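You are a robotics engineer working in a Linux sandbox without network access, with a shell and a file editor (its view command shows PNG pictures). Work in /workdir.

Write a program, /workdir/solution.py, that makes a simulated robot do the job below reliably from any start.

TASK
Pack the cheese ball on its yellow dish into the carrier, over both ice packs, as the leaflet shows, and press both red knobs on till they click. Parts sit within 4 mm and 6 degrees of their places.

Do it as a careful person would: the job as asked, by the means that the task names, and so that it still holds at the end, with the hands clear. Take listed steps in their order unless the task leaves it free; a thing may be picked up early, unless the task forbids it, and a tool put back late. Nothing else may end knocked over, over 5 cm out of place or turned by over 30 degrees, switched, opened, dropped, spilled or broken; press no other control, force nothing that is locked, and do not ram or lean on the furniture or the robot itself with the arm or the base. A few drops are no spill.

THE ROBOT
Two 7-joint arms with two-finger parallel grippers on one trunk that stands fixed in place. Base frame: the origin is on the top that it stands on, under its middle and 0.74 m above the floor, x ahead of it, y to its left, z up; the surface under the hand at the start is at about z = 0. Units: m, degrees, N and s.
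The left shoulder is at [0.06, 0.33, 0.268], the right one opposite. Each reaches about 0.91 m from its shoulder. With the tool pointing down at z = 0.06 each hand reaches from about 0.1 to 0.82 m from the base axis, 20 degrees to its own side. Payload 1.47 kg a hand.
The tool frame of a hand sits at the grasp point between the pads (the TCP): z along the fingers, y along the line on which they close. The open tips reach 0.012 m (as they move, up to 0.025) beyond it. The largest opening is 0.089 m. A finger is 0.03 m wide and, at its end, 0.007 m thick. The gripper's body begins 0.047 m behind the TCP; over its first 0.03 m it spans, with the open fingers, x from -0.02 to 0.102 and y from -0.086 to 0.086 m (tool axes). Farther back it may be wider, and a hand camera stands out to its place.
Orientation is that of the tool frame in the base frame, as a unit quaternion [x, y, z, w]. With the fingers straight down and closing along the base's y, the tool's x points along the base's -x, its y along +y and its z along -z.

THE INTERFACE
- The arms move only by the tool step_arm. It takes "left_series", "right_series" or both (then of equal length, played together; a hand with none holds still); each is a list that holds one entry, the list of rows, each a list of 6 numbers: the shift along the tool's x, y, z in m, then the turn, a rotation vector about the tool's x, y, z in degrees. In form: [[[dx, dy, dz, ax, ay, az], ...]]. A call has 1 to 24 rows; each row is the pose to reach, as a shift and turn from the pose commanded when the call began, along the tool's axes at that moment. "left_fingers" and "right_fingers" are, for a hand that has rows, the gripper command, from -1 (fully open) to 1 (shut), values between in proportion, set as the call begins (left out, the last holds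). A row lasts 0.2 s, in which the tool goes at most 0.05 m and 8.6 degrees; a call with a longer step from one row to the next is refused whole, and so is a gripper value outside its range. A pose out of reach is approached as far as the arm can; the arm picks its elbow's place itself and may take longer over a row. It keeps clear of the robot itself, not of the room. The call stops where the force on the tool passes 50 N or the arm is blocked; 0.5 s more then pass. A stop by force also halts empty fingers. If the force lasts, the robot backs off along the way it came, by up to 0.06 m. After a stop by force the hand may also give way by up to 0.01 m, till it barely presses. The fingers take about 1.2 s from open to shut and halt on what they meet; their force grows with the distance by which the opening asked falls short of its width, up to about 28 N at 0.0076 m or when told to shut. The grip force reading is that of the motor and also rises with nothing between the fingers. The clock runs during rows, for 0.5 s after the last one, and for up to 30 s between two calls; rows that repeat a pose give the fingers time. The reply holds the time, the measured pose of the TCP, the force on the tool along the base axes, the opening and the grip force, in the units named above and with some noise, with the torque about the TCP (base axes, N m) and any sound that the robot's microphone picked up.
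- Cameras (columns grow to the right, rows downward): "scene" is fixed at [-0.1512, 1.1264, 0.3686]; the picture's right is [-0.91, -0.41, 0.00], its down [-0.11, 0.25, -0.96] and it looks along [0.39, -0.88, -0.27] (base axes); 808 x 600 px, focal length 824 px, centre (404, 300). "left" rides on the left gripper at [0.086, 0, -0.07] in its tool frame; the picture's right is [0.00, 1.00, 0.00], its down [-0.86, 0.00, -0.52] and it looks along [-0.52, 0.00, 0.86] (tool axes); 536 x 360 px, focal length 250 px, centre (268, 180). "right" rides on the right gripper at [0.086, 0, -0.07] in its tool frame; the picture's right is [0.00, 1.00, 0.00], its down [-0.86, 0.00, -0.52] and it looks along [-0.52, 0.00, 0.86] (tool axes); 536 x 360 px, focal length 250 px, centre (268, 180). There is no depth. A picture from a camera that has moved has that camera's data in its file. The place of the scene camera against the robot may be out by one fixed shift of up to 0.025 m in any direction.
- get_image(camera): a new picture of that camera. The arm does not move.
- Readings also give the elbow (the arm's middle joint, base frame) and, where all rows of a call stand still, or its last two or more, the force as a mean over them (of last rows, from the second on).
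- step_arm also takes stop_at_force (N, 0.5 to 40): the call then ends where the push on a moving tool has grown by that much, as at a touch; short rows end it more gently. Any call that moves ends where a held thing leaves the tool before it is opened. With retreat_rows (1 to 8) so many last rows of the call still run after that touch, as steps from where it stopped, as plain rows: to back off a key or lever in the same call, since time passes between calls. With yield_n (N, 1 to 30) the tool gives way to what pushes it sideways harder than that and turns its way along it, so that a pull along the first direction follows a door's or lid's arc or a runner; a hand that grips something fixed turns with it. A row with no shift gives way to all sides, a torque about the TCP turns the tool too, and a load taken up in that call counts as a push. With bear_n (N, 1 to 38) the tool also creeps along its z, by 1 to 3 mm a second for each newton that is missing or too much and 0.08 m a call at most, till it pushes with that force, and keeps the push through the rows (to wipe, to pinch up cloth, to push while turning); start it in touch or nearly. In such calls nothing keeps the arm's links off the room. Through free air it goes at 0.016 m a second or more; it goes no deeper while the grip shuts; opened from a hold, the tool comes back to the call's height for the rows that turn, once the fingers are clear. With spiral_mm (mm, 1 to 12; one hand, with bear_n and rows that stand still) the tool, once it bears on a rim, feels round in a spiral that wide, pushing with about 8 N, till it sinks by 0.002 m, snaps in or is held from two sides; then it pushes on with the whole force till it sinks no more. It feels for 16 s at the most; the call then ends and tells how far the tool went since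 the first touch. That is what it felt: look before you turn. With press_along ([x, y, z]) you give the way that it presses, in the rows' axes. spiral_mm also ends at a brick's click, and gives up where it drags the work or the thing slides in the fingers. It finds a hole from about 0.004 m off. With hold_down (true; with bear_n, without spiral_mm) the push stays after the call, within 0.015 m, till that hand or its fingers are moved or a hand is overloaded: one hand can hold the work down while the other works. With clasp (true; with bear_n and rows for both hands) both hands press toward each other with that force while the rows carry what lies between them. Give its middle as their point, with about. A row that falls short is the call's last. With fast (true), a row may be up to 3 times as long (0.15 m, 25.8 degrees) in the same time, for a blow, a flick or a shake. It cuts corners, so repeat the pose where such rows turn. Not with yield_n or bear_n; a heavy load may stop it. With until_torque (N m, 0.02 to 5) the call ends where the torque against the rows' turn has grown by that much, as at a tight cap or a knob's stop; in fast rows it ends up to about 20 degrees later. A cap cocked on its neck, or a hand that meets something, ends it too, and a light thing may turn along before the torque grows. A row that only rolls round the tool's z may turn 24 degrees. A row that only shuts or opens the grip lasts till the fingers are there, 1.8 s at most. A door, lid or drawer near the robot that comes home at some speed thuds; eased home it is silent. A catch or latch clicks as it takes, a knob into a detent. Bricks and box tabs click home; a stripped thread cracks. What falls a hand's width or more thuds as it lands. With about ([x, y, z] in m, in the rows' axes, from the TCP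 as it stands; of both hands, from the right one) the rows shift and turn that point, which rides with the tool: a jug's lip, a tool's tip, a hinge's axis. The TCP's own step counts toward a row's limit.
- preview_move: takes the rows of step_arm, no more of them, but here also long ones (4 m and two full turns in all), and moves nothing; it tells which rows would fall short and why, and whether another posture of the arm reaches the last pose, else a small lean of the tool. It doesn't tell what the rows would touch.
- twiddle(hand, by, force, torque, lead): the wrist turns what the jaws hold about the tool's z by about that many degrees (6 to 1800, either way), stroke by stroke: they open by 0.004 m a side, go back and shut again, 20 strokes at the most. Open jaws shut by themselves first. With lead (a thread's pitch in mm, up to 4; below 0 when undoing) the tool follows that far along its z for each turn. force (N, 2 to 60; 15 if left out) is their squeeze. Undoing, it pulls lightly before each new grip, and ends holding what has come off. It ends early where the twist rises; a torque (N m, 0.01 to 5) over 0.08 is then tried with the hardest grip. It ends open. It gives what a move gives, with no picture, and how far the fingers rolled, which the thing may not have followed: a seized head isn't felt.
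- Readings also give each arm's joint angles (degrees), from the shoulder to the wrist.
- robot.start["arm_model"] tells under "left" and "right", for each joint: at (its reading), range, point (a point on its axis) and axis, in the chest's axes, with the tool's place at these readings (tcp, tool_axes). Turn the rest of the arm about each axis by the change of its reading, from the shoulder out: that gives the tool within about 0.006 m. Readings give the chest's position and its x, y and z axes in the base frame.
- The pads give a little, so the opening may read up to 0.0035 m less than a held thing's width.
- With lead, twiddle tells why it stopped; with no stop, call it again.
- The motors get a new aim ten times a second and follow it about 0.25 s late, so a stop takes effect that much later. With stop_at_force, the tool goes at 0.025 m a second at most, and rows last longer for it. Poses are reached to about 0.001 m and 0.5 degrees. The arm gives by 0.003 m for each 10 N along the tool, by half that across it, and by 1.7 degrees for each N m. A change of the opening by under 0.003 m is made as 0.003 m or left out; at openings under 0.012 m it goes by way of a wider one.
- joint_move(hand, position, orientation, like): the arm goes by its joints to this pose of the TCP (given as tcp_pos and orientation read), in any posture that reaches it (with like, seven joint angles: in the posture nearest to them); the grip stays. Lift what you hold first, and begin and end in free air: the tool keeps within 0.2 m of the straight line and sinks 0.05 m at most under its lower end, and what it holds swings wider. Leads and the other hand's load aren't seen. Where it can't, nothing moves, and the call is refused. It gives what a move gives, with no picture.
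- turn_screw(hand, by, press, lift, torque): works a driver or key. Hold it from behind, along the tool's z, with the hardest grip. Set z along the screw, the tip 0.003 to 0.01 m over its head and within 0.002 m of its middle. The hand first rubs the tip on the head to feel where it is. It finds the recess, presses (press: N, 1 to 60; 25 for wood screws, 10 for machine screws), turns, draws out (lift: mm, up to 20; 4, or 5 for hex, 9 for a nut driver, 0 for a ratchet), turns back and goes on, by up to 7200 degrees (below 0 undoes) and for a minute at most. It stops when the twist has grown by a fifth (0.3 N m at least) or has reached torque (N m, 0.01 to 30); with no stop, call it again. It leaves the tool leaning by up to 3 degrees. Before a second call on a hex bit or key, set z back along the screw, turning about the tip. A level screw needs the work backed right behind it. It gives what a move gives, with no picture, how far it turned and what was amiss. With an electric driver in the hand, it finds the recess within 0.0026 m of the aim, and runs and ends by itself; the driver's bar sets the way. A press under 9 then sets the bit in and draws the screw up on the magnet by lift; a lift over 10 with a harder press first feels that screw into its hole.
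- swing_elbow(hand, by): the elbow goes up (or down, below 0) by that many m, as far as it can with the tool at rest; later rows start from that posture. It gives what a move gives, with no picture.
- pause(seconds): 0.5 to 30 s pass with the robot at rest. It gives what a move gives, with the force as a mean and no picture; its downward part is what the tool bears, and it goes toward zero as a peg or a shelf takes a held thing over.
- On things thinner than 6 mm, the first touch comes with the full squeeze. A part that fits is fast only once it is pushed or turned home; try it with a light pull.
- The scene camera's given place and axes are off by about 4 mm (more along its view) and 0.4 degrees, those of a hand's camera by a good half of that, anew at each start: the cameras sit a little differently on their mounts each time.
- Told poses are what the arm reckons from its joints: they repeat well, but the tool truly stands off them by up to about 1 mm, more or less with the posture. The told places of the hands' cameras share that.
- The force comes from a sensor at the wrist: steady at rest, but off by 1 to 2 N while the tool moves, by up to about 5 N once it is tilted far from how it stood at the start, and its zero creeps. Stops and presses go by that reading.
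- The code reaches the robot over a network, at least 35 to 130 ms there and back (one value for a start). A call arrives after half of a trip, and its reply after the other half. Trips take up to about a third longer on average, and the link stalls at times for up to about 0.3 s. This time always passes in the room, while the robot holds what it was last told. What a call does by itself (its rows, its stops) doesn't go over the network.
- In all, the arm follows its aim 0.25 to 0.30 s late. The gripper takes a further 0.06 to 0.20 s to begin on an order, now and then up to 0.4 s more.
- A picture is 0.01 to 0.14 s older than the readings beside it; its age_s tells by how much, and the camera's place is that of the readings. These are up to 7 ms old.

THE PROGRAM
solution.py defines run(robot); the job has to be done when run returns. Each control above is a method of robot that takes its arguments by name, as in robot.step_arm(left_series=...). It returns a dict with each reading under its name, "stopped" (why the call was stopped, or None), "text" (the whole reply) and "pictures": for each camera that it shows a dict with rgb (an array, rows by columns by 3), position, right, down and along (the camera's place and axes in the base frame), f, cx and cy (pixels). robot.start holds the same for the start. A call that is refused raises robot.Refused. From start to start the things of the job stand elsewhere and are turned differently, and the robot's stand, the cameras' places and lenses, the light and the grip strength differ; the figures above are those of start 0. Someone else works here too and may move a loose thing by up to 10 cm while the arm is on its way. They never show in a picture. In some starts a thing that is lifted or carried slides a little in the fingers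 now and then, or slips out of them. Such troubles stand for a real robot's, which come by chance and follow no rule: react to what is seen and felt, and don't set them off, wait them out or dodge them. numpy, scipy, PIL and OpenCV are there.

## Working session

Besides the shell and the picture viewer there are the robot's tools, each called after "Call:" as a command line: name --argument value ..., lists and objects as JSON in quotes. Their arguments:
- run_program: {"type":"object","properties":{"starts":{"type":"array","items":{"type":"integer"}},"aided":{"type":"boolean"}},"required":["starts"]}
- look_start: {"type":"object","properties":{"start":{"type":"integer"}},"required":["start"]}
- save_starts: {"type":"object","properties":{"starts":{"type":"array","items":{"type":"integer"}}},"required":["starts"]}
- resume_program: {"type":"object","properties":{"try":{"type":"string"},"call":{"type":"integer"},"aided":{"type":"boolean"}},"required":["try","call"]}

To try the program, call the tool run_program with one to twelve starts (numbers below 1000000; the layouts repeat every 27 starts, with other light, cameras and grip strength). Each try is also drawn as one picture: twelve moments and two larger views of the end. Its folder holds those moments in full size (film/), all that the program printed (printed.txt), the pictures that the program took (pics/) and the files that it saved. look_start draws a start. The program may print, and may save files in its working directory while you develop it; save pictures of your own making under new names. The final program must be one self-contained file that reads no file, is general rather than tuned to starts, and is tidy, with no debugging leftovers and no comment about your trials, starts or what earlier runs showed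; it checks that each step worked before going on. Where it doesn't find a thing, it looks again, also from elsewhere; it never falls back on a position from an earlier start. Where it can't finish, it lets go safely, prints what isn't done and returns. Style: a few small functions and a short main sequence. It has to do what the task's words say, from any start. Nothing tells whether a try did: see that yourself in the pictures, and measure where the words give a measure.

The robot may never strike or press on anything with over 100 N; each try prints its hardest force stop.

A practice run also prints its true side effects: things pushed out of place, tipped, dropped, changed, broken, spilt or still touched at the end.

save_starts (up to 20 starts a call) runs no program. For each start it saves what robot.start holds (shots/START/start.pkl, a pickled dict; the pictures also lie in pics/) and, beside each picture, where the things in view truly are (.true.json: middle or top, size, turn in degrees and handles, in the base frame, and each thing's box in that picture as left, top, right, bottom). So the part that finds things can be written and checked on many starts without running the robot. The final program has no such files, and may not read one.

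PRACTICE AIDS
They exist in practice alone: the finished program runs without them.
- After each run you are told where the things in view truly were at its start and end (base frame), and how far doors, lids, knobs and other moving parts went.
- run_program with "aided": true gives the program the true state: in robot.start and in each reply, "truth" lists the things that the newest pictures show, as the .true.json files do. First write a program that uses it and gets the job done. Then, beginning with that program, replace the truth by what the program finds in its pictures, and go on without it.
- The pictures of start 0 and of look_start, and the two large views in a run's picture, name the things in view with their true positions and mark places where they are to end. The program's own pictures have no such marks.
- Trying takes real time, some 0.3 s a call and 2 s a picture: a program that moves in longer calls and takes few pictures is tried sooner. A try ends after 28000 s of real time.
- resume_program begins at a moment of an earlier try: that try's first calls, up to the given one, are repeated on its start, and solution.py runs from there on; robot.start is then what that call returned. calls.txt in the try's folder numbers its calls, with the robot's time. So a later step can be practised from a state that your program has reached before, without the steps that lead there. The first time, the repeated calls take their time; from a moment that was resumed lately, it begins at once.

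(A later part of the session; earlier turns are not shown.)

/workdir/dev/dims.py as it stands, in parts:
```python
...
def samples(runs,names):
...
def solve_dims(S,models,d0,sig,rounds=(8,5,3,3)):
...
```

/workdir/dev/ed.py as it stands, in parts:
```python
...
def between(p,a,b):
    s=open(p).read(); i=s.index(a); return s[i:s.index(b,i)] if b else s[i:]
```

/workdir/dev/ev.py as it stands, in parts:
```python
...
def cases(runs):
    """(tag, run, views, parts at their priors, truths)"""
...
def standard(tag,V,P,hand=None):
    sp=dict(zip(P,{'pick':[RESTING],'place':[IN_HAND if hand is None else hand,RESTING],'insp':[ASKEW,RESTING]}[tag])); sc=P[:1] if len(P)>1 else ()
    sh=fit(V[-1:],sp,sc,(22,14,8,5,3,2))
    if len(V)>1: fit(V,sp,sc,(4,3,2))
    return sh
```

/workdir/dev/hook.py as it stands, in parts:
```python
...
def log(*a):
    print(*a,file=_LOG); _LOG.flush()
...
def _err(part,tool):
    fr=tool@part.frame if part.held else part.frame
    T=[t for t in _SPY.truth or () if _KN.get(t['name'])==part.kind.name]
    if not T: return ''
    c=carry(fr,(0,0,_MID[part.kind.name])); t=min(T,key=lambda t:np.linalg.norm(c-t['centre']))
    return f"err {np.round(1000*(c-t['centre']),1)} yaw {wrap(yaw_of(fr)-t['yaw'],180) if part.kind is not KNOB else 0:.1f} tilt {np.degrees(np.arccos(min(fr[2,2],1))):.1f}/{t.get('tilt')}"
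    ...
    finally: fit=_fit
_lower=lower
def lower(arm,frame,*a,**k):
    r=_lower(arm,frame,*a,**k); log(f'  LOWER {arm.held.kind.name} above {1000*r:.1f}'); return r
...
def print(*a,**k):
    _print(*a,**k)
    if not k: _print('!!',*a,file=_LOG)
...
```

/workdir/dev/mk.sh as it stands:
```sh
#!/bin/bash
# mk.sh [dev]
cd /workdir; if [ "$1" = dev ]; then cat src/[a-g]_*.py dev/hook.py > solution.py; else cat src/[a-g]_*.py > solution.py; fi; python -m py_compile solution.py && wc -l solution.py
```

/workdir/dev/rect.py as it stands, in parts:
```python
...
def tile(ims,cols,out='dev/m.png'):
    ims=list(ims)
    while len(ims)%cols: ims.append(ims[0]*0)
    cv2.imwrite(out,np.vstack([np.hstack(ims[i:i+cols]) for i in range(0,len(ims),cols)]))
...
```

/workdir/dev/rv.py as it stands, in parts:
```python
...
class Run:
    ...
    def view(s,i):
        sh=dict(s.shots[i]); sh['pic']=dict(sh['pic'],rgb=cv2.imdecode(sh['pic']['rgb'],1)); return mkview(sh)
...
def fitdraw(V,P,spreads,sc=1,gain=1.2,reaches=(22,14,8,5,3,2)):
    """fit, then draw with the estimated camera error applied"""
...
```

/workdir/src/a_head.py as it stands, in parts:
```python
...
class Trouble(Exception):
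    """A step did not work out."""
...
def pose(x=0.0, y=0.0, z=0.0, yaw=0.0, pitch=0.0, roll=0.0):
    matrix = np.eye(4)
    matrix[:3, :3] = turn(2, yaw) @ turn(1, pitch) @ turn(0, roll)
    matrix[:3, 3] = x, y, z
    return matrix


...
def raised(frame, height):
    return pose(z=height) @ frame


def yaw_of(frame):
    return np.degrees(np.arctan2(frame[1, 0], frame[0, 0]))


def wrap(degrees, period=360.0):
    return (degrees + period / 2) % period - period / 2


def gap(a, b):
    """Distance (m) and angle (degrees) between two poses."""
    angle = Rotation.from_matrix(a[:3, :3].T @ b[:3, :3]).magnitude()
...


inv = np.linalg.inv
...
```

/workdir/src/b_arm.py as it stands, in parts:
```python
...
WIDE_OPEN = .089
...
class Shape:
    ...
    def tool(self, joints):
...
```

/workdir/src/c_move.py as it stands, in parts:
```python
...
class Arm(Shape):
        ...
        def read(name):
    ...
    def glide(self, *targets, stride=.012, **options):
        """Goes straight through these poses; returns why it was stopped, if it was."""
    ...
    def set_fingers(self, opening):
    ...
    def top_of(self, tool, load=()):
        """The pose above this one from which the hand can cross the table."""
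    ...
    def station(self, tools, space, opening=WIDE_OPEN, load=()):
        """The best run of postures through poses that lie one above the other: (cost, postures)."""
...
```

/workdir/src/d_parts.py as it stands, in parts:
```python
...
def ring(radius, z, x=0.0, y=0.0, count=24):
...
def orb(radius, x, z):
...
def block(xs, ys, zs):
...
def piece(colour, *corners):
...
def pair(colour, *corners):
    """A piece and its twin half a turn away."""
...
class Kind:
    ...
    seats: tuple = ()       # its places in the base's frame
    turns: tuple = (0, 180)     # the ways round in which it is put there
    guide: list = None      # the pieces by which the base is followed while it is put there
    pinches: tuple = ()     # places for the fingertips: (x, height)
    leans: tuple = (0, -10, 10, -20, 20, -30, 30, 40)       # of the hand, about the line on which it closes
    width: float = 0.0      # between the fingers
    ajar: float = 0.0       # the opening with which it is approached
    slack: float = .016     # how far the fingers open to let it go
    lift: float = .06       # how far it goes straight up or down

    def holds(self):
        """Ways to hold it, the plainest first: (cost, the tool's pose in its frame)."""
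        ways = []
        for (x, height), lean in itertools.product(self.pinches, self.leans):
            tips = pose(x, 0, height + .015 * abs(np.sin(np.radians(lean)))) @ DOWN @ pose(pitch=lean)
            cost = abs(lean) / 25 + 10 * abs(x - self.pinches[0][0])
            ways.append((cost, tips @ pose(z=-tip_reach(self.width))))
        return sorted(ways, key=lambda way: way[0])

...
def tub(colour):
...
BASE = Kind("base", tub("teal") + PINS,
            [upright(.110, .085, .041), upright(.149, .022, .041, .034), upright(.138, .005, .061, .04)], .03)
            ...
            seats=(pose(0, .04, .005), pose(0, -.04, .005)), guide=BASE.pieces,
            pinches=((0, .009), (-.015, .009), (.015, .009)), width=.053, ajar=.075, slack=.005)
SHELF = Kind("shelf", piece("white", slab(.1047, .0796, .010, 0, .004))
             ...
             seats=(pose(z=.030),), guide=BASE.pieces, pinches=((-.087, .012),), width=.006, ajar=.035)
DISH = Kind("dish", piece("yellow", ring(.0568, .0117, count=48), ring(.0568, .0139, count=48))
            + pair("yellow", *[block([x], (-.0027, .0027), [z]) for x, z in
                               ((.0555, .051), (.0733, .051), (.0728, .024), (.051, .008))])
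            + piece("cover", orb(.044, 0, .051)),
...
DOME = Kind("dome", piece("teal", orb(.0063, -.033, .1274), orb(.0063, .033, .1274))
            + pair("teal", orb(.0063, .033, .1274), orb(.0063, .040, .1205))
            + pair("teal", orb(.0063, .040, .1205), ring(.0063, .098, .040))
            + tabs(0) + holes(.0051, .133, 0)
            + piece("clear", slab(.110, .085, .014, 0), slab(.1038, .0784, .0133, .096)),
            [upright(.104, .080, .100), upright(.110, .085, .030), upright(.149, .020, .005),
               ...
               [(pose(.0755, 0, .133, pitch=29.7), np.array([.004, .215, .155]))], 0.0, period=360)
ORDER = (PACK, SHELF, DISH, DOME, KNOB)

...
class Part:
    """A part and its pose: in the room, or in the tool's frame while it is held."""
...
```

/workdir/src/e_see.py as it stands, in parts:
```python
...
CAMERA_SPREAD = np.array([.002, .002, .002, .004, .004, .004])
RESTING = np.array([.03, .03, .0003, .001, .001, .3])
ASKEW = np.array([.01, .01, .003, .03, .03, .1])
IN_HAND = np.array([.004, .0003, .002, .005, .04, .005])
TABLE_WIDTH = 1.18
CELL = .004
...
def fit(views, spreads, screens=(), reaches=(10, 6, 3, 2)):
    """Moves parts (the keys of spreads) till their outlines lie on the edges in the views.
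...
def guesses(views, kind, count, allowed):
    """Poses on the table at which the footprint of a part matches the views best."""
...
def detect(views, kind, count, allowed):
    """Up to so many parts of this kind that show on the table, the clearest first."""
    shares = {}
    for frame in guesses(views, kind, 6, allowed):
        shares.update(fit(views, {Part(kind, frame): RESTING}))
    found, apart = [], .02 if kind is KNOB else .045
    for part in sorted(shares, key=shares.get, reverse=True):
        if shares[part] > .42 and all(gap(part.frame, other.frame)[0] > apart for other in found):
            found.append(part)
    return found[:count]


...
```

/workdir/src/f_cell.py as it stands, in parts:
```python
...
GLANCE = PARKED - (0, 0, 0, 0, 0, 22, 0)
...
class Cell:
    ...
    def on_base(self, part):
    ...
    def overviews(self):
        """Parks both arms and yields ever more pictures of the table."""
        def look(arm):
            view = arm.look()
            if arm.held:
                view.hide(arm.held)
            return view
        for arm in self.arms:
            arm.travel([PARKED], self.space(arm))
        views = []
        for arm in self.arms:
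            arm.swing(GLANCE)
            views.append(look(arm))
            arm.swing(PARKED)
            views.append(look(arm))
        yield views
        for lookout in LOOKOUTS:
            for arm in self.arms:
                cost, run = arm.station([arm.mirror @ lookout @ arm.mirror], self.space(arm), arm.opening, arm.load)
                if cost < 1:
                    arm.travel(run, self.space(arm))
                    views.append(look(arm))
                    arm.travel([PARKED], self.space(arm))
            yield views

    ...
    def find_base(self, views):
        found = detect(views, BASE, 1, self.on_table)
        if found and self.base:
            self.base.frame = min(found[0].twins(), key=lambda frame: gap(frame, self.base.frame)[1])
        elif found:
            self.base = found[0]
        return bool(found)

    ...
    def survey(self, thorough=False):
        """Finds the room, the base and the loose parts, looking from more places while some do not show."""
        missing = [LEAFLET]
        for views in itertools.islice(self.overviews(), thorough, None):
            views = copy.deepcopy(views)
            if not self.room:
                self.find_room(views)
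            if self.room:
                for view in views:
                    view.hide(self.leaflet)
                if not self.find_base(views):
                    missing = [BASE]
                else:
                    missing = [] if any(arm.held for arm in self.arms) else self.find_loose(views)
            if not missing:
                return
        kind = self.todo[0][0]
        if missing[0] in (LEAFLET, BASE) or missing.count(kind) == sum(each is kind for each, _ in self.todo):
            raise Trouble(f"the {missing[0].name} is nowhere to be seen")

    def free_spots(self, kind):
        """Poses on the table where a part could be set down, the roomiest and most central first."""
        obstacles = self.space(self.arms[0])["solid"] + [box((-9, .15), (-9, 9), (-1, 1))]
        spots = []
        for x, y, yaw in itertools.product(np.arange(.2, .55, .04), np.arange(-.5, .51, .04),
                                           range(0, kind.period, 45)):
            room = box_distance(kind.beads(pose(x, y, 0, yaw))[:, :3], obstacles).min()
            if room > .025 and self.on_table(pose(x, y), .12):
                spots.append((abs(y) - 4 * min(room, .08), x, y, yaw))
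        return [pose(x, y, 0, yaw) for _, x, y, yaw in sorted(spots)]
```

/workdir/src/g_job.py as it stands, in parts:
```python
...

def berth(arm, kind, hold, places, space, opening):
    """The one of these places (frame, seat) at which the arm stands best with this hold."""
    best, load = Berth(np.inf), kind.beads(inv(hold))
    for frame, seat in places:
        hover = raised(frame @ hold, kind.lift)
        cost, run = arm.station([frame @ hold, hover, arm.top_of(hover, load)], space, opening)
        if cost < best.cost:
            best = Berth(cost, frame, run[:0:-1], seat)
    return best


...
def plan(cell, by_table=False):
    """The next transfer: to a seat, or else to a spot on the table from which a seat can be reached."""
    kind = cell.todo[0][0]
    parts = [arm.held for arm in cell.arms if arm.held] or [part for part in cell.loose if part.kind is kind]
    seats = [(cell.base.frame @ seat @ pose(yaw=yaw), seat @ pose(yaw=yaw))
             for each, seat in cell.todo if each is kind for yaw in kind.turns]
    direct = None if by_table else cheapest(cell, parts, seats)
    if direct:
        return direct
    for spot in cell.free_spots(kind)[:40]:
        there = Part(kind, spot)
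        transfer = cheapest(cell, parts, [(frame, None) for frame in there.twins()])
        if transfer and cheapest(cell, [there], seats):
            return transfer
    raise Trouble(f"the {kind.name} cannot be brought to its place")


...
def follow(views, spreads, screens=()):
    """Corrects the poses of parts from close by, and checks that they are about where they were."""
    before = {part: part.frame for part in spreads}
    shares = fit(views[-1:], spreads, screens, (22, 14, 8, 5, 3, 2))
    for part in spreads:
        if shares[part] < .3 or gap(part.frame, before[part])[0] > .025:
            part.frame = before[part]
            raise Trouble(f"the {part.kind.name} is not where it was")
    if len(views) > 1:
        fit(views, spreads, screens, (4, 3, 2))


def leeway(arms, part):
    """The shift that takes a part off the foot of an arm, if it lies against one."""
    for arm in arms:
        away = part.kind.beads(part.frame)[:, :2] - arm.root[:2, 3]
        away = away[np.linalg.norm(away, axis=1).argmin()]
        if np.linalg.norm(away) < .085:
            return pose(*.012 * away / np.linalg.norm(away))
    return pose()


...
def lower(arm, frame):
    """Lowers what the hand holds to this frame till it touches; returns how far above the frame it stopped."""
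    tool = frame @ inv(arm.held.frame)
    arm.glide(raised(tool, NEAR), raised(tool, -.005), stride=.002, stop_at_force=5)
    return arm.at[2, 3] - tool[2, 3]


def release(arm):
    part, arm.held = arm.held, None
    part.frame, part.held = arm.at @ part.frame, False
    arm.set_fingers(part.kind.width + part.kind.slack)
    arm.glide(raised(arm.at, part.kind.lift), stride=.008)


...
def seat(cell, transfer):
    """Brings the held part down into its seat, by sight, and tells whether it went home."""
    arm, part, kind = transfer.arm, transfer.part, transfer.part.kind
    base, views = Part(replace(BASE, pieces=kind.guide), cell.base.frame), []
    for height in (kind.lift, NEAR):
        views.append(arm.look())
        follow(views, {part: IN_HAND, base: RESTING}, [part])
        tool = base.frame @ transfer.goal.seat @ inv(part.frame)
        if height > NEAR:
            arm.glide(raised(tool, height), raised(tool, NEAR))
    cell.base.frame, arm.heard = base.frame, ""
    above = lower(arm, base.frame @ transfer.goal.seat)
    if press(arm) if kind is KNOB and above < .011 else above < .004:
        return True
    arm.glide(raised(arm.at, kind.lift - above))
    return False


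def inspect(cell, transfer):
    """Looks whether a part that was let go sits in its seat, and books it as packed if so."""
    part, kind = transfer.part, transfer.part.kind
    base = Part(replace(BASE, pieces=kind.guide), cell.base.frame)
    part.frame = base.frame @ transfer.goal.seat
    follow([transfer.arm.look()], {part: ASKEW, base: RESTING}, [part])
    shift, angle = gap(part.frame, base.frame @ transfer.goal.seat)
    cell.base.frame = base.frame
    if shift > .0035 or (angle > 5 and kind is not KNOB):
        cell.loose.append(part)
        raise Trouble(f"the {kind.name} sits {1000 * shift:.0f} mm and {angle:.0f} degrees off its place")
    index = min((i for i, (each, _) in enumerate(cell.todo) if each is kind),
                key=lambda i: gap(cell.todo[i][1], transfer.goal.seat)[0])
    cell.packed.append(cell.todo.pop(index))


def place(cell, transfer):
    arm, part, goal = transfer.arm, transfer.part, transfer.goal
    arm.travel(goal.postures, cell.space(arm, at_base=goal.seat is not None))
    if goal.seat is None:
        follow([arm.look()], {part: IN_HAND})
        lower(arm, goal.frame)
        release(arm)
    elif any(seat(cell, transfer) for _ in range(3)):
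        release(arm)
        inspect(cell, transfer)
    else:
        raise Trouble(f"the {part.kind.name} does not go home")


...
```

View /workdir/dev/m.png

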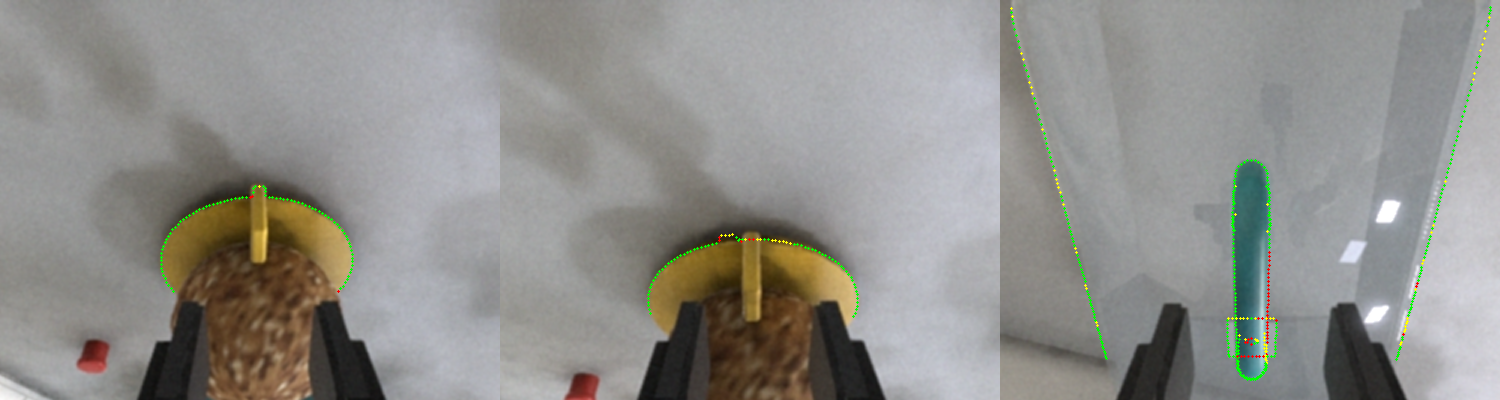

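```bash
cd /workdir; python - <<'E'
import sys,re; sys.path.insert(0,'dev'); from ed import *
sub('src/e_see.py',between('src/e_see.py','RESTING = ','TABLE_WIDTH'),
'''ANYWHERE = np.array([.03, .03, .0003, .001, .001, .3])
RESTING = np.array([.008, .008, .0003, .001, .001, .02])
ASKEW = np.array([.01, .01, .003, .03, .03, .1])
IN_HAND = np.array([.002, .0003, .0007, .005, .012, .005])
SLIDING = np.array([.008, .0003, .005, .005, .1, .005])
''','Part(kind, frame): RESTING','Part(kind, frame): ANYWHERE')
sub('src/d_parts.py','''    lift: float = .06       # how far it goes straight up or down
''','''    lift: float = .06       # how far it goes straight up or down
    back: float = 0.0       # how far the hand draws back over the seat to bring the base's end into view
''','slack=.005)','slack=.005, back=.045)',
'''ORDER = (''','''CLOSED = replace(BASE, level=.1625,
                 pieces=[(colour, corners + (0, 0, .0405)) for colour, corners in DOME.pieces] + tub("misty"))
ORDER = (''')
sub('src/f_cell.py','''        found = detect(views, BASE, 1, self.on_table)
''','''        covers = [kind for kind, _ in self.packed] + [part.kind for part in self.loose if self.on_base(part)]
        found = detect(views, CLOSED if DOME in covers else BASE, 1, self.on_table)
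''','''        for arm in self.arms:
            arm.swing(GLANCE)
''','''        for arm in self.arms:
            if not arm.held and arm.opening < WIDE_OPEN - .005:
                arm.set_fingers(WIDE_OPEN)
            arm.swing(GLANCE)
''',between('src/f_cell.py',"        kind = self.todo[0][0]\n","    def free_spots"),
'''        if not self.base:
            raise Trouble(f"the {missing[0].name} is nowhere to be seen")

''')
sub('src/g_job.py','''        hover = raised(frame @ hold, kind.lift)
        cost, run = arm.station([frame @ hold, hover, arm.top_of(hover, load)], space, opening)
''','''        hover = raised(frame @ hold, kind.lift) if seat is None else vantage(frame @ hold, kind)
        cost, run = arm.station([frame @ hold, hover, arm.top_of(hover, load)], space, opening)
''','''def berth(''','''def vantage(tool, kind):
    """The pose over a seat from which the base is seen well."""
    return pose(*kind.back * tool[:2, 0], kind.lift) @ tool


def berth(''',
'''    seats = [(cell.base.frame''','''    if not parts:
        raise Trouble(f"the {kind.name} is nowhere to be seen")
    seats = [(cell.base.frame''',
'shares[part] < .3 or','shares[part] < .25 or',
'raised(tool, -.005), stride=.002','raised(tool, -.01), stride=.002',
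'''def leeway(''','''def track_slide(view, part):
    """Looks whether a held part has slid or swung in the fingers, and if so finds its new pose."""
    firm = Part(part.kind, part.frame, held=True)
    shares = {part: fit([view], {firm: IN_HAND})[firm] + .15}
    if shares[part] < 1:
        for x, z, swing in itertools.product((0, -.012, .012), (0, .008), (0, -7, 7, -18, 18, -35, 35)):
            slid = Part(part.kind, pose(x, 0, z, pitch=swing) @ part.frame, held=True)
            shares.update(fit([view], {slid: SLIDING}, (), (16, 8, 4, 2)))
    part.frame = max(shares, key=shares.get).frame


def leeway(''',
'''        follow(views, {part: IN_HAND, base: RESTING}, [part])
''','''        track_slide(views[-1], part)
        follow(views, {part: IN_HAND, base: RESTING}, [part])
''',
'''    arm.glide(raised(arm.at, kind.lift - above))
''','''    arm.glide(raised(tool, kind.lift), vantage(tool, kind))
''',
'''        follow([arm.look()], {part: IN_HAND})
''','''        track_slide(arm.look(), part)
''',
'''    arm.glide(raised(arm.at, part.kind.lift), stride=.008)
''','''    arm.glide(raised(arm.at, part.kind.lift), vantage(arm.at, part.kind), stride=.008)
''',
'shift > .0035 or (angle > 5','shift > .004 or (angle > 5')
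sub('dev/hook.py','_lower=lower\n','''_ts=track_slide
def track_slide(view,part):
    b=part.frame; _ts(view,part)
    if part.frame is not b:
        d=part.frame@inv(b); log('  SLID',part.kind.name,np.round(1000*d[:3,3],1),np.round(Rotation.from_matrix(d[:3,:3]).as_rotvec(degrees=True),1),'shot',view.shot,'before',_err(Part(part.kind,b,True),view.tool),'after',_err(part,view.tool))
_lower=lower
''')
E
sed -i 's/RESTING/ANYWHERE/' dev/t4.py
cat > dev/t8.py <<'E'
exec(open('dev/ev.py').read())
import time
for k in range(4):
    R=Run(f'011_start{k}'); last=R.fits[-1]['shots'][-1]; V=[R.view(last+j) for j in (1,2,3,4)]
    t=[t for t in R.shots[last]['truth'] if t['name']=='carrier base'][0]
    for g in guesses(V,CLOSED,3,lambda f:True):
        p=Part(CLOSED,g); sh=fit(V,{p:ANYWHERE})[p]; print(k,round(sh,2),np.round(1000*(p.frame[:2,3]-t['centre'][:2])),round(wrap(yaw_of(p.frame)-t['yaw'],180),1),end=' | ')
    print()
rg=np.random.default_rng(0); acc=collections.defaultdict(list)
for tag,r,i,V,P,T in cases([f'011_start{i}' for i in range(4)]):
    if tag=='place':
        b=P[0].frame; t0=time.time(); track_slide(V[-1],P[0])
        if P[0].frame is not b: print('spurious',r,P[0].kind.name,np.round(1000*(inv(b)@P[0].frame)[:3,3],1),gap(b,P[0].frame)[1])
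        for x,z,a in ((.003,.002,0),(0,.005,4),(-.005,0,-12)):
            q=Part(P[0].kind,pose(x,0,z,pitch=a)@b,True); track_slide(V[-1],q); g=gap(q.frame,b); acc['slide',q.kind.name].append((round(1000*g[0].item()),round(g[1].item())))
        P[0].frame=b
    if tag!='insp':
        for _ in range(4):
            an=rg.uniform(0,6.28); d=rg.uniform(.03,.1); Q=[Part(p.kind,p.frame,p.held) for p in P]; Q[-1].frame=Q[-1].frame@pose(d*np.cos(an),d*np.sin(an),0,rg.uniform(-5,5))
            sh=standard(tag,V[-1:],Q)
            if gap(Q[-1].frame,P[-1].frame)[0]>.008: acc[tag,P[0].kind.name].append(round(sh[Q[-1]].item(),2))
for k,v in acc.items(): print(k,sorted(v)[-5:])
E
python dev/t8.py
```

```text
0 0.63 [1. 1.] 0.5 | 0 0.13 [305. 120.] -70.7 | 0 0.12 [-29. -12.] -89.0 | 
1 0.61 [-4.  1.] -0.7 | 1 0.18 [214. 189.] 10.0 | 1 0.09 [  71. -160.] -77.5 | 
2 0.11 [304. 150.] 76.7 | 2 0.54 [ 3. -1.] -0.1 | 2 0.09 [ 92. 153.] -1.8 | 
3 0.58 [1. 1.] 0.2 | 3 0.13 [237. 131.] 7.7 | 3 0.07 [ 64. 179.] 85.6 | 
spurious 011_start0 dish [ 3.   0.1 -2.8] 3.460717180364393
spurious 011_start1 dish [ 1.1 -0.1  1.2] 2.2299427508363396
spurious 011_start3 dish [ 1.8 -0.1 -2.5] 1.7152922278032632
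('pick', 'ice pack') [0.21, 0.22, 0.23, 0.27, 0.31]
('slide', 'ice pack') [(4, 0), (4, 0), (4, 4), (5, 1), (5, 2)]
('place', 'ice pack') [0.09, 0.11, 0.13, 0.18, 0.87]
('pick', 'shelf') [0.13, 0.13, 0.17, 0.17, 0.19]
('slide', 'shelf') [(4, 0), (4, 1), (4, 1), (4, 1), (5, 1)]
('place', 'shelf') [0.07, 0.08, 0.08, 0.1, 0.11]
('pick', 'dish') [0.05, 0.06, 0.08, 0.1, 0.11]
('slide', 'dish') [(3, 4), (4, 0), (4, 0), (4, 2), (4, 2)]
('place', 'dish') [0.05, 0.06, 0.09, 0.1, 0.7]
('pick', 'dome') [0.08, 0.11, 0.12, 0.13, 0.17]
('slide', 'dome') [(6, 0), (6, 1), (7, 0), (11, 4), (11, 4)]
('place', 'dome') [0.14, 0.15, 0.17, 0.22, 0.23]
```

```bash
cd /workdir; cat > dev/t8.py <<'E'
exec(open('dev/dims.py').read())
S=samples([f'011_start{i}' for i in range(4)]+['010_start1'],['dish']); S=S[:34]; print(len(S))
def models(d):
    r1,z1,r2,z2,r3,z3,a,b,c,e,f,g=d
    return {'dish':piece("yellow", ring(r1,z1, count=48), ring(r2,z2, count=48),ring(r3,z3,count=48))
            + pair("yellow", *[block([x], (-g,g), [z]) for x, z in ((a,b), (c,b), (e,f), (.051, .008))])
            + piece("cover", orb(.044, 0, .051))}
d0=np.array([.0568,.0117,.0568,.0139,.05,.006,.0555,.051,.0733,.0728,.024,.0027])
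solve_dims(S,models,d0,np.full(len(d0),.003),(6,4,3,3))
ims=[]
for r,i in (('011_start0',29),('011_start1',None),('011_start3',30)):
    R=Run(r); i=i or [k for k,f in enumerate(R.fits) if f['parts'][0][0]=='dish' and f['parts'][0][3]][0]
    V,P=R.fit(i,False); ims.append(fitdraw(V,P,[IN_HAND,RESTING],3)[480:880,500:1100])
tile(ims,3)
E
python dev/t8.py
```

```text
34
6 2353 0.35 [57.  11.2 57.4 13.8 50.9  3.9 55.5 51.  73.5 73.8 23.5  2.7]
4 2534 0.22 [57.3 12.1 57.5 14.  50.   2.4 55.5 51.  73.4 73.9 23.8  2.6]
3 2571 0.19 [57.4 12.1 57.5 14.  50.   2.3 55.5 51.  73.2 73.9 23.6  2.6]
3 2574 0.19 [57.4 12.1 57.5 14.  50.1  2.3 55.5 51.  73.4 73.9 23.6  2.6]
cams [[0.5, -0.8, 0.7, 0.9, 0.0, 0.1], [-2.0, 1.6, -2.8, -1.4, -1.7, 0.5], [0.8, -1.2, 0.1, 1.3, 0.1, 0.1], [0.4, -0.0, 5.1, 0.7, 0.2, 0.9], [2.1, 1.4, 2.1, -1.5, 0.4, -1.0], [2.3, 1.4, -3.5, -1.7, 2.0, -0.7]]
```

View /workdir/dev/m.png

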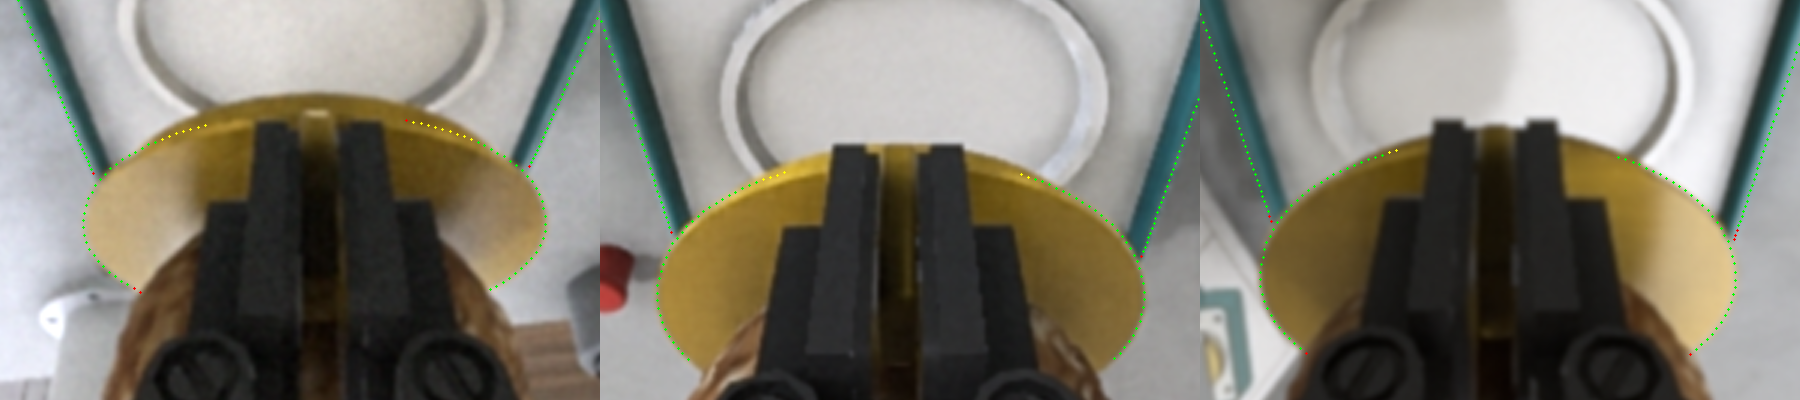

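```bash
cd /workdir; python - <<'E'
import sys,re; sys.path.insert(0,'dev'); from ed import *
sub('src/d_parts.py','piece("yellow", ring(.0568, .0117, count=48), ring(.0568, .0139, count=48))','piece("yellow", *[ring(r, z, count=48) for r, z in ((.05, .0023), (.0574, .012), (.0574, .014))])','(.0728, .024)','(.0735, .0236)')
E
bash dev/mk.sh dev
```

```text
1240 solution.py
```

Call:
run_program --starts '[0,2,4,6,9,11]' --aided true

```text
start 0: the program ran to its end; ended at 384 s after 268 calls; force stops 0; side effects: none; picture: runs/012_start0/film.png
truly, at the start (base frame, m): carrier base middle [0.339, 0.118, 0.031], turned 162.0 degrees; ice pack middle [0.206, 0.345, 0.011], turned -179.0 degrees; ice pack middle [0.132, 0.533, 0.011], turned 29.0 degrees; carrier shelf middle [0.495, -0.294, 0.018], turned 129.0 degrees; cheese ball dish middle [0.263, -0.138, 0.047], turned -107.0 degrees; carrier dome middle [0.48, 0.496, 0.068], turned -70.0 degrees; locking knob middle [0.43, -0.063, 0.011], turned -111.0 degrees; leaflet middle [0.646, 0.099, 0.133], turned -90.0 degrees
truly, at the end (base frame, m): carrier base middle [0.34, 0.117, 0.031], turned 162.0 degrees; carrier shelf middle [0.34, 0.118, 0.048], turned 162.0 degrees; cheese ball dish middle [0.34, 0.117, 0.081], turned -18.0 degrees; carrier dome middle [0.34, 0.117, 0.11], turned -18.0 degrees; locking knob middle [0.467, 0.076, 0.058], turned -89.0 degrees; locking knob middle [0.214, 0.158, 0.058], turned -152.0 degrees
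truly, parts that move: microwave time dial turns from 0 (shut) to 330 (open) degrees: 0 at the start, 0 to 0 on the way, 0 at the end
Trying again: the shelf is not where it was.
The carrier is packed and both knobs have clicked.

start 2: the program ran to its end; ended at 762 s after 513 calls; force stops 0; side effects: none; picture: runs/012_start2/film.png
truly, at the start (base frame, m): carrier base middle [0.287, -0.138, 0.031], turned -171.0 degrees; ice pack middle [0.2, 0.087, 0.011], turned -97.0 degrees; ice pack middle [0.057, 0.151, 0.011], turned 124.0 degrees; carrier shelf middle [0.397, -0.437, 0.018], turned -86.0 degrees; cheese ball dish middle [0.237, -0.444, 0.047], turned -91.0 degrees; carrier dome middle [0.357, 0.14, 0.068], turned 87.0 degrees; locking knob middle [0.191, -0.584, 0.011], turned 14.0 degrees; locking knob middle [0.118, -0.425, 0.011], turned -20.0 degrees; leaflet middle [0.586, -0.154, 0.133], turned -90.0 degrees
truly, at the end (base frame, m): carrier base middle [0.287, -0.139, 0.031], turned -171.0 degrees; carrier shelf middle [0.287, -0.139, 0.048], turned 10.0 degrees; cheese ball dish middle [0.285, -0.139, 0.081], turned -170.0 degrees; carrier dome middle [0.288, -0.14, 0.11], turned -170.0 degrees; locking knob middle [0.418, -0.118, 0.058], turned 49.0 degrees; locking knob middle [0.278, 0.059, 0.011], turned -82.0 degrees
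truly, parts that move: microwave start button slides from 0 (shut) to 2 (open) mm: -0 at the start, -0 to -0 on the way, -0 at the end
Trying again: the knob does not go home.
Trying again: the knob does not go home.
Trying again: the knob does not go home.
Trying again: the knob does not go home.
Trying again: the knob does not go home.
Giving up: the knob could not be packed. Not packed: knob.

start 4: the program ran to its end; ended at 373 s after 249 calls; force stops 0; side effects: none; picture: runs/012_start4/film.png
truly, at the start (base frame, m): carrier base middle [0.255, 0.059, 0.031], turned 32.0 degrees; ice pack middle [0.231, 0.302, 0.011], turned 137.0 degrees; ice pack middle [0.223, 0.482, 0.011], turned -7.0 degrees; carrier shelf middle [0.407, -0.233, 0.018], turned 94.0 degrees; cheese ball dish middle [0.184, -0.178, 0.047], turned -11.0 degrees; carrier dome middle [0.489, 0.48, 0.068], turned 84.0 degrees; locking knob middle [0.212, -0.339, 0.011], turned -138.0 degrees; locking knob middle [0.396, -0.446, 0.011], turned -117.0 degrees; leaflet middle [0.636, 0.096, 0.133], turned -90.0 degrees
truly, at the end (base frame, m): carrier base middle [0.255, 0.06, 0.031], turned 32.0 degrees; ice pack middle [0.236, 0.093, 0.016], turned 32.0 degrees; carrier shelf middle [0.257, 0.059, 0.048], turned 32.0 degrees; cheese ball dish middle [0.257, 0.06, 0.081], turned 32.0 degrees; carrier dome middle [0.257, 0.06, 0.11], turned -148.0 degrees; locking knob middle [0.369, 0.129, 0.058], turned -146.0 degrees; locking knob middle [0.142, -0.01, 0.058], turned -6.0 degrees
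truly, parts that move: microwave time dial turns from 0 (shut) to 330 (open) degrees: 0 at the start, 0 to 0 on the way, 0 at the end; microwave start button slides from 0 (shut) to 2 (open) mm: -0 at the start, -0 to -0 on the way, -0 at the end
The carrier is packed and both knobs have clicked.

start 6: the program ran to its end; ended at 534 s after 356 calls; force stops 0; side effects: none; picture: runs/012_start6/film.png
truly, at the start (base frame, m): carrier base middle [0.304, -0.224, 0.031], turned 5.0 degrees; ice pack middle [0.203, 0.034, 0.011], turned 16.0 degrees; ice pack middle [0.166, 0.2, 0.011], turned 27.0 degrees; carrier shelf middle [0.56, -0.573, 0.018], turned 134.0 degrees; cheese ball dish middle [0.189, -0.583, 0.047], turned -87.0 degrees; carrier dome middle [0.491, 0.195, 0.068], turned 137.0 degrees; locking knob middle [0.31, -0.729, 0.011], turned 37.0 degrees; locking knob middle [0.222, -0.367, 0.011], turned -11.0 degrees; leaflet middle [0.636, -0.204, 0.133], turned -90.0 degrees
truly, at the end (base frame, m): carrier base middle [0.259, -0.228, 0.031], turned 7.0 degrees; carrier shelf middle [0.261, -0.228, 0.048], turned -173.0 degrees; cheese ball dish middle [0.264, -0.228, 0.081], turned 7.0 degrees; carrier dome middle [0.258, -0.228, 0.11], turned 8.0 degrees; locking knob middle [0.295, 0.004, 0.011], turned -60.0 degrees; locking knob middle [0.222, -0.367, 0.011], turned -11.0 degrees; microwave start button middle [0.3, 0.51, 0.219], slid to -0.0 (shut 0.0, open 0.002)
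truly, parts that move: microwave start button slides from 0 (shut) to 2 (open) mm: -0 at the start, -0 to -0 on the way, -0 at the end
Trying again: the ice pack is not where it was.
Trying again: the dome sits 4 mm and 1 degrees off its place.
Trying again: the base is not where it was.
Trying again: the fingers missed the knob.
Trying again: the knob does not go home.
Trying again: there is no free way for the left arm.
Trying again: there is no free way for the left arm.
Trying again: there is no free way for the left arm.
Trying again: there is no free way for the left arm.
Giving up: the knob could not be packed. Not packed: knob, knob.

start 9: the program ran to its end; ended at 606 s after 377 calls; force stops 0; side effects: none; picture: runs/012_start9/film.png
truly, at the start (base frame, m): carrier base middle [0.4, 0.181, 0.031], turned -87.0 degrees; ice pack middle [0.16, 0.153, 0.011], turned 46.0 degrees; ice pack middle [0.213, 0.379, 0.011], turned -104.0 degrees; carrier shelf middle [0.519, -0.244, 0.018], turned -158.0 degrees; cheese ball dish middle [0.219, -0.086, 0.047], turned -142.0 degrees; carrier dome middle [0.368, 0.513, 0.068], turned 86.0 degrees; locking knob middle [0.298, -0.37, 0.011], turned 163.0 degrees; locking knob middle [0.253, -0.297, 0.011], turned 13.0 degrees; leaflet middle [0.632, 0.11, 0.133], turned -95.0 degrees
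truly, at the end (base frame, m): carrier base middle [0.4, 0.182, 0.031], turned -87.0 degrees; ice pack middle [0.385, 0.165, 0.021], turned -52.0 degrees; ice pack middle [0.4, -0.06, 0.011], turned 0.0 degrees; carrier shelf middle [0.519, -0.244, 0.018], turned -158.0 degrees; cheese ball dish middle [0.219, -0.086, 0.047], turned -142.0 degrees; carrier dome middle [0.368, 0.514, 0.068], turned 86.0 degrees; locking knob middle [0.298, -0.37, 0.011], turned 163.0 degrees; locking knob middle [0.253, -0.297, 0.011], turned 13.0 degrees
truly, parts that move: microwave start button slides from 0 (shut) to 2 (open) mm: -0 at the start, -0 to -0 on the way, -0 at the end; microwave stop button slides from 0 (shut) to 2 (open) mm: -0 at the start, -0 to -0 on the way, -0 at the end
Trying again: the ice pack slipped out of the fingers.
Trying again: the ice pack does not go home.
Trying again: the ice pack does not go home.
Trying again: the base is not where it was.
Trying again: the ice pack slipped out of the fingers.
Trying again: the ice pack is not where it was.
Trying again: the ice pack does not go home.
Giving up: the ice pack could not be packed. Not packed: ice pack, ice pack, shelf, dish, dome, knob, knob.

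start 11: the program ran to its end; ended at 489 s after 330 calls; force stops 0; side effects: none; picture: runs/012_start11/film.png
truly, at the start (base frame, m): carrier base middle [0.355, -0.191, 0.031], turned -171.0 degrees; ice pack middle [0.19, -0.006, 0.011], turned 21.0 degrees; ice pack middle [0.155, 0.181, 0.011], turned 163.0 degrees; carrier shelf middle [0.527, -0.636, 0.018], turned 8.0 degrees; cheese ball dish middle [0.293, -0.425, 0.047], turned 36.0 degrees; carrier dome middle [0.471, 0.199, 0.068], turned 136.0 degrees; locking knob middle [0.356, -0.56, 0.011], turned -154.0 degrees; locking knob middle [0.165, -0.548, 0.011], turned 79.0 degrees; leaflet middle [0.636, -0.204, 0.133], turned -90.0 degrees
truly, at the end (base frame, m): carrier base middle [0.359, -0.191, 0.031], turned -170.0 degrees; ice pack middle [0.352, -0.153, 0.016], turned 10.0 degrees; ice pack middle [0.366, -0.23, 0.016], turned 9.0 degrees; carrier shelf middle [0.36, -0.191, 0.048], turned 10.0 degrees; cheese ball dish middle [0.36, -0.191, 0.081], turned 10.0 degrees; carrier dome middle [0.36, -0.19, 0.11], turned -171.0 degrees; locking knob middle [0.49, -0.169, 0.058], turned 155.0 degrees; locking knob middle [0.228, -0.213, 0.058], turned 1.0 degrees; microwave start button middle [0.3, 0.51, 0.219], slid to -0.0 (shut 0.0, open 0.002)
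truly, parts that move: microwave start button slides from 0 (shut) to 2 (open) mm: -0 at the start, -0 to -0 on the way, -0 at the end
Trying again: the knob is not where it was.
Trying again: the knob does not go home.
The carrier is packed and both knobs have clicked.
```

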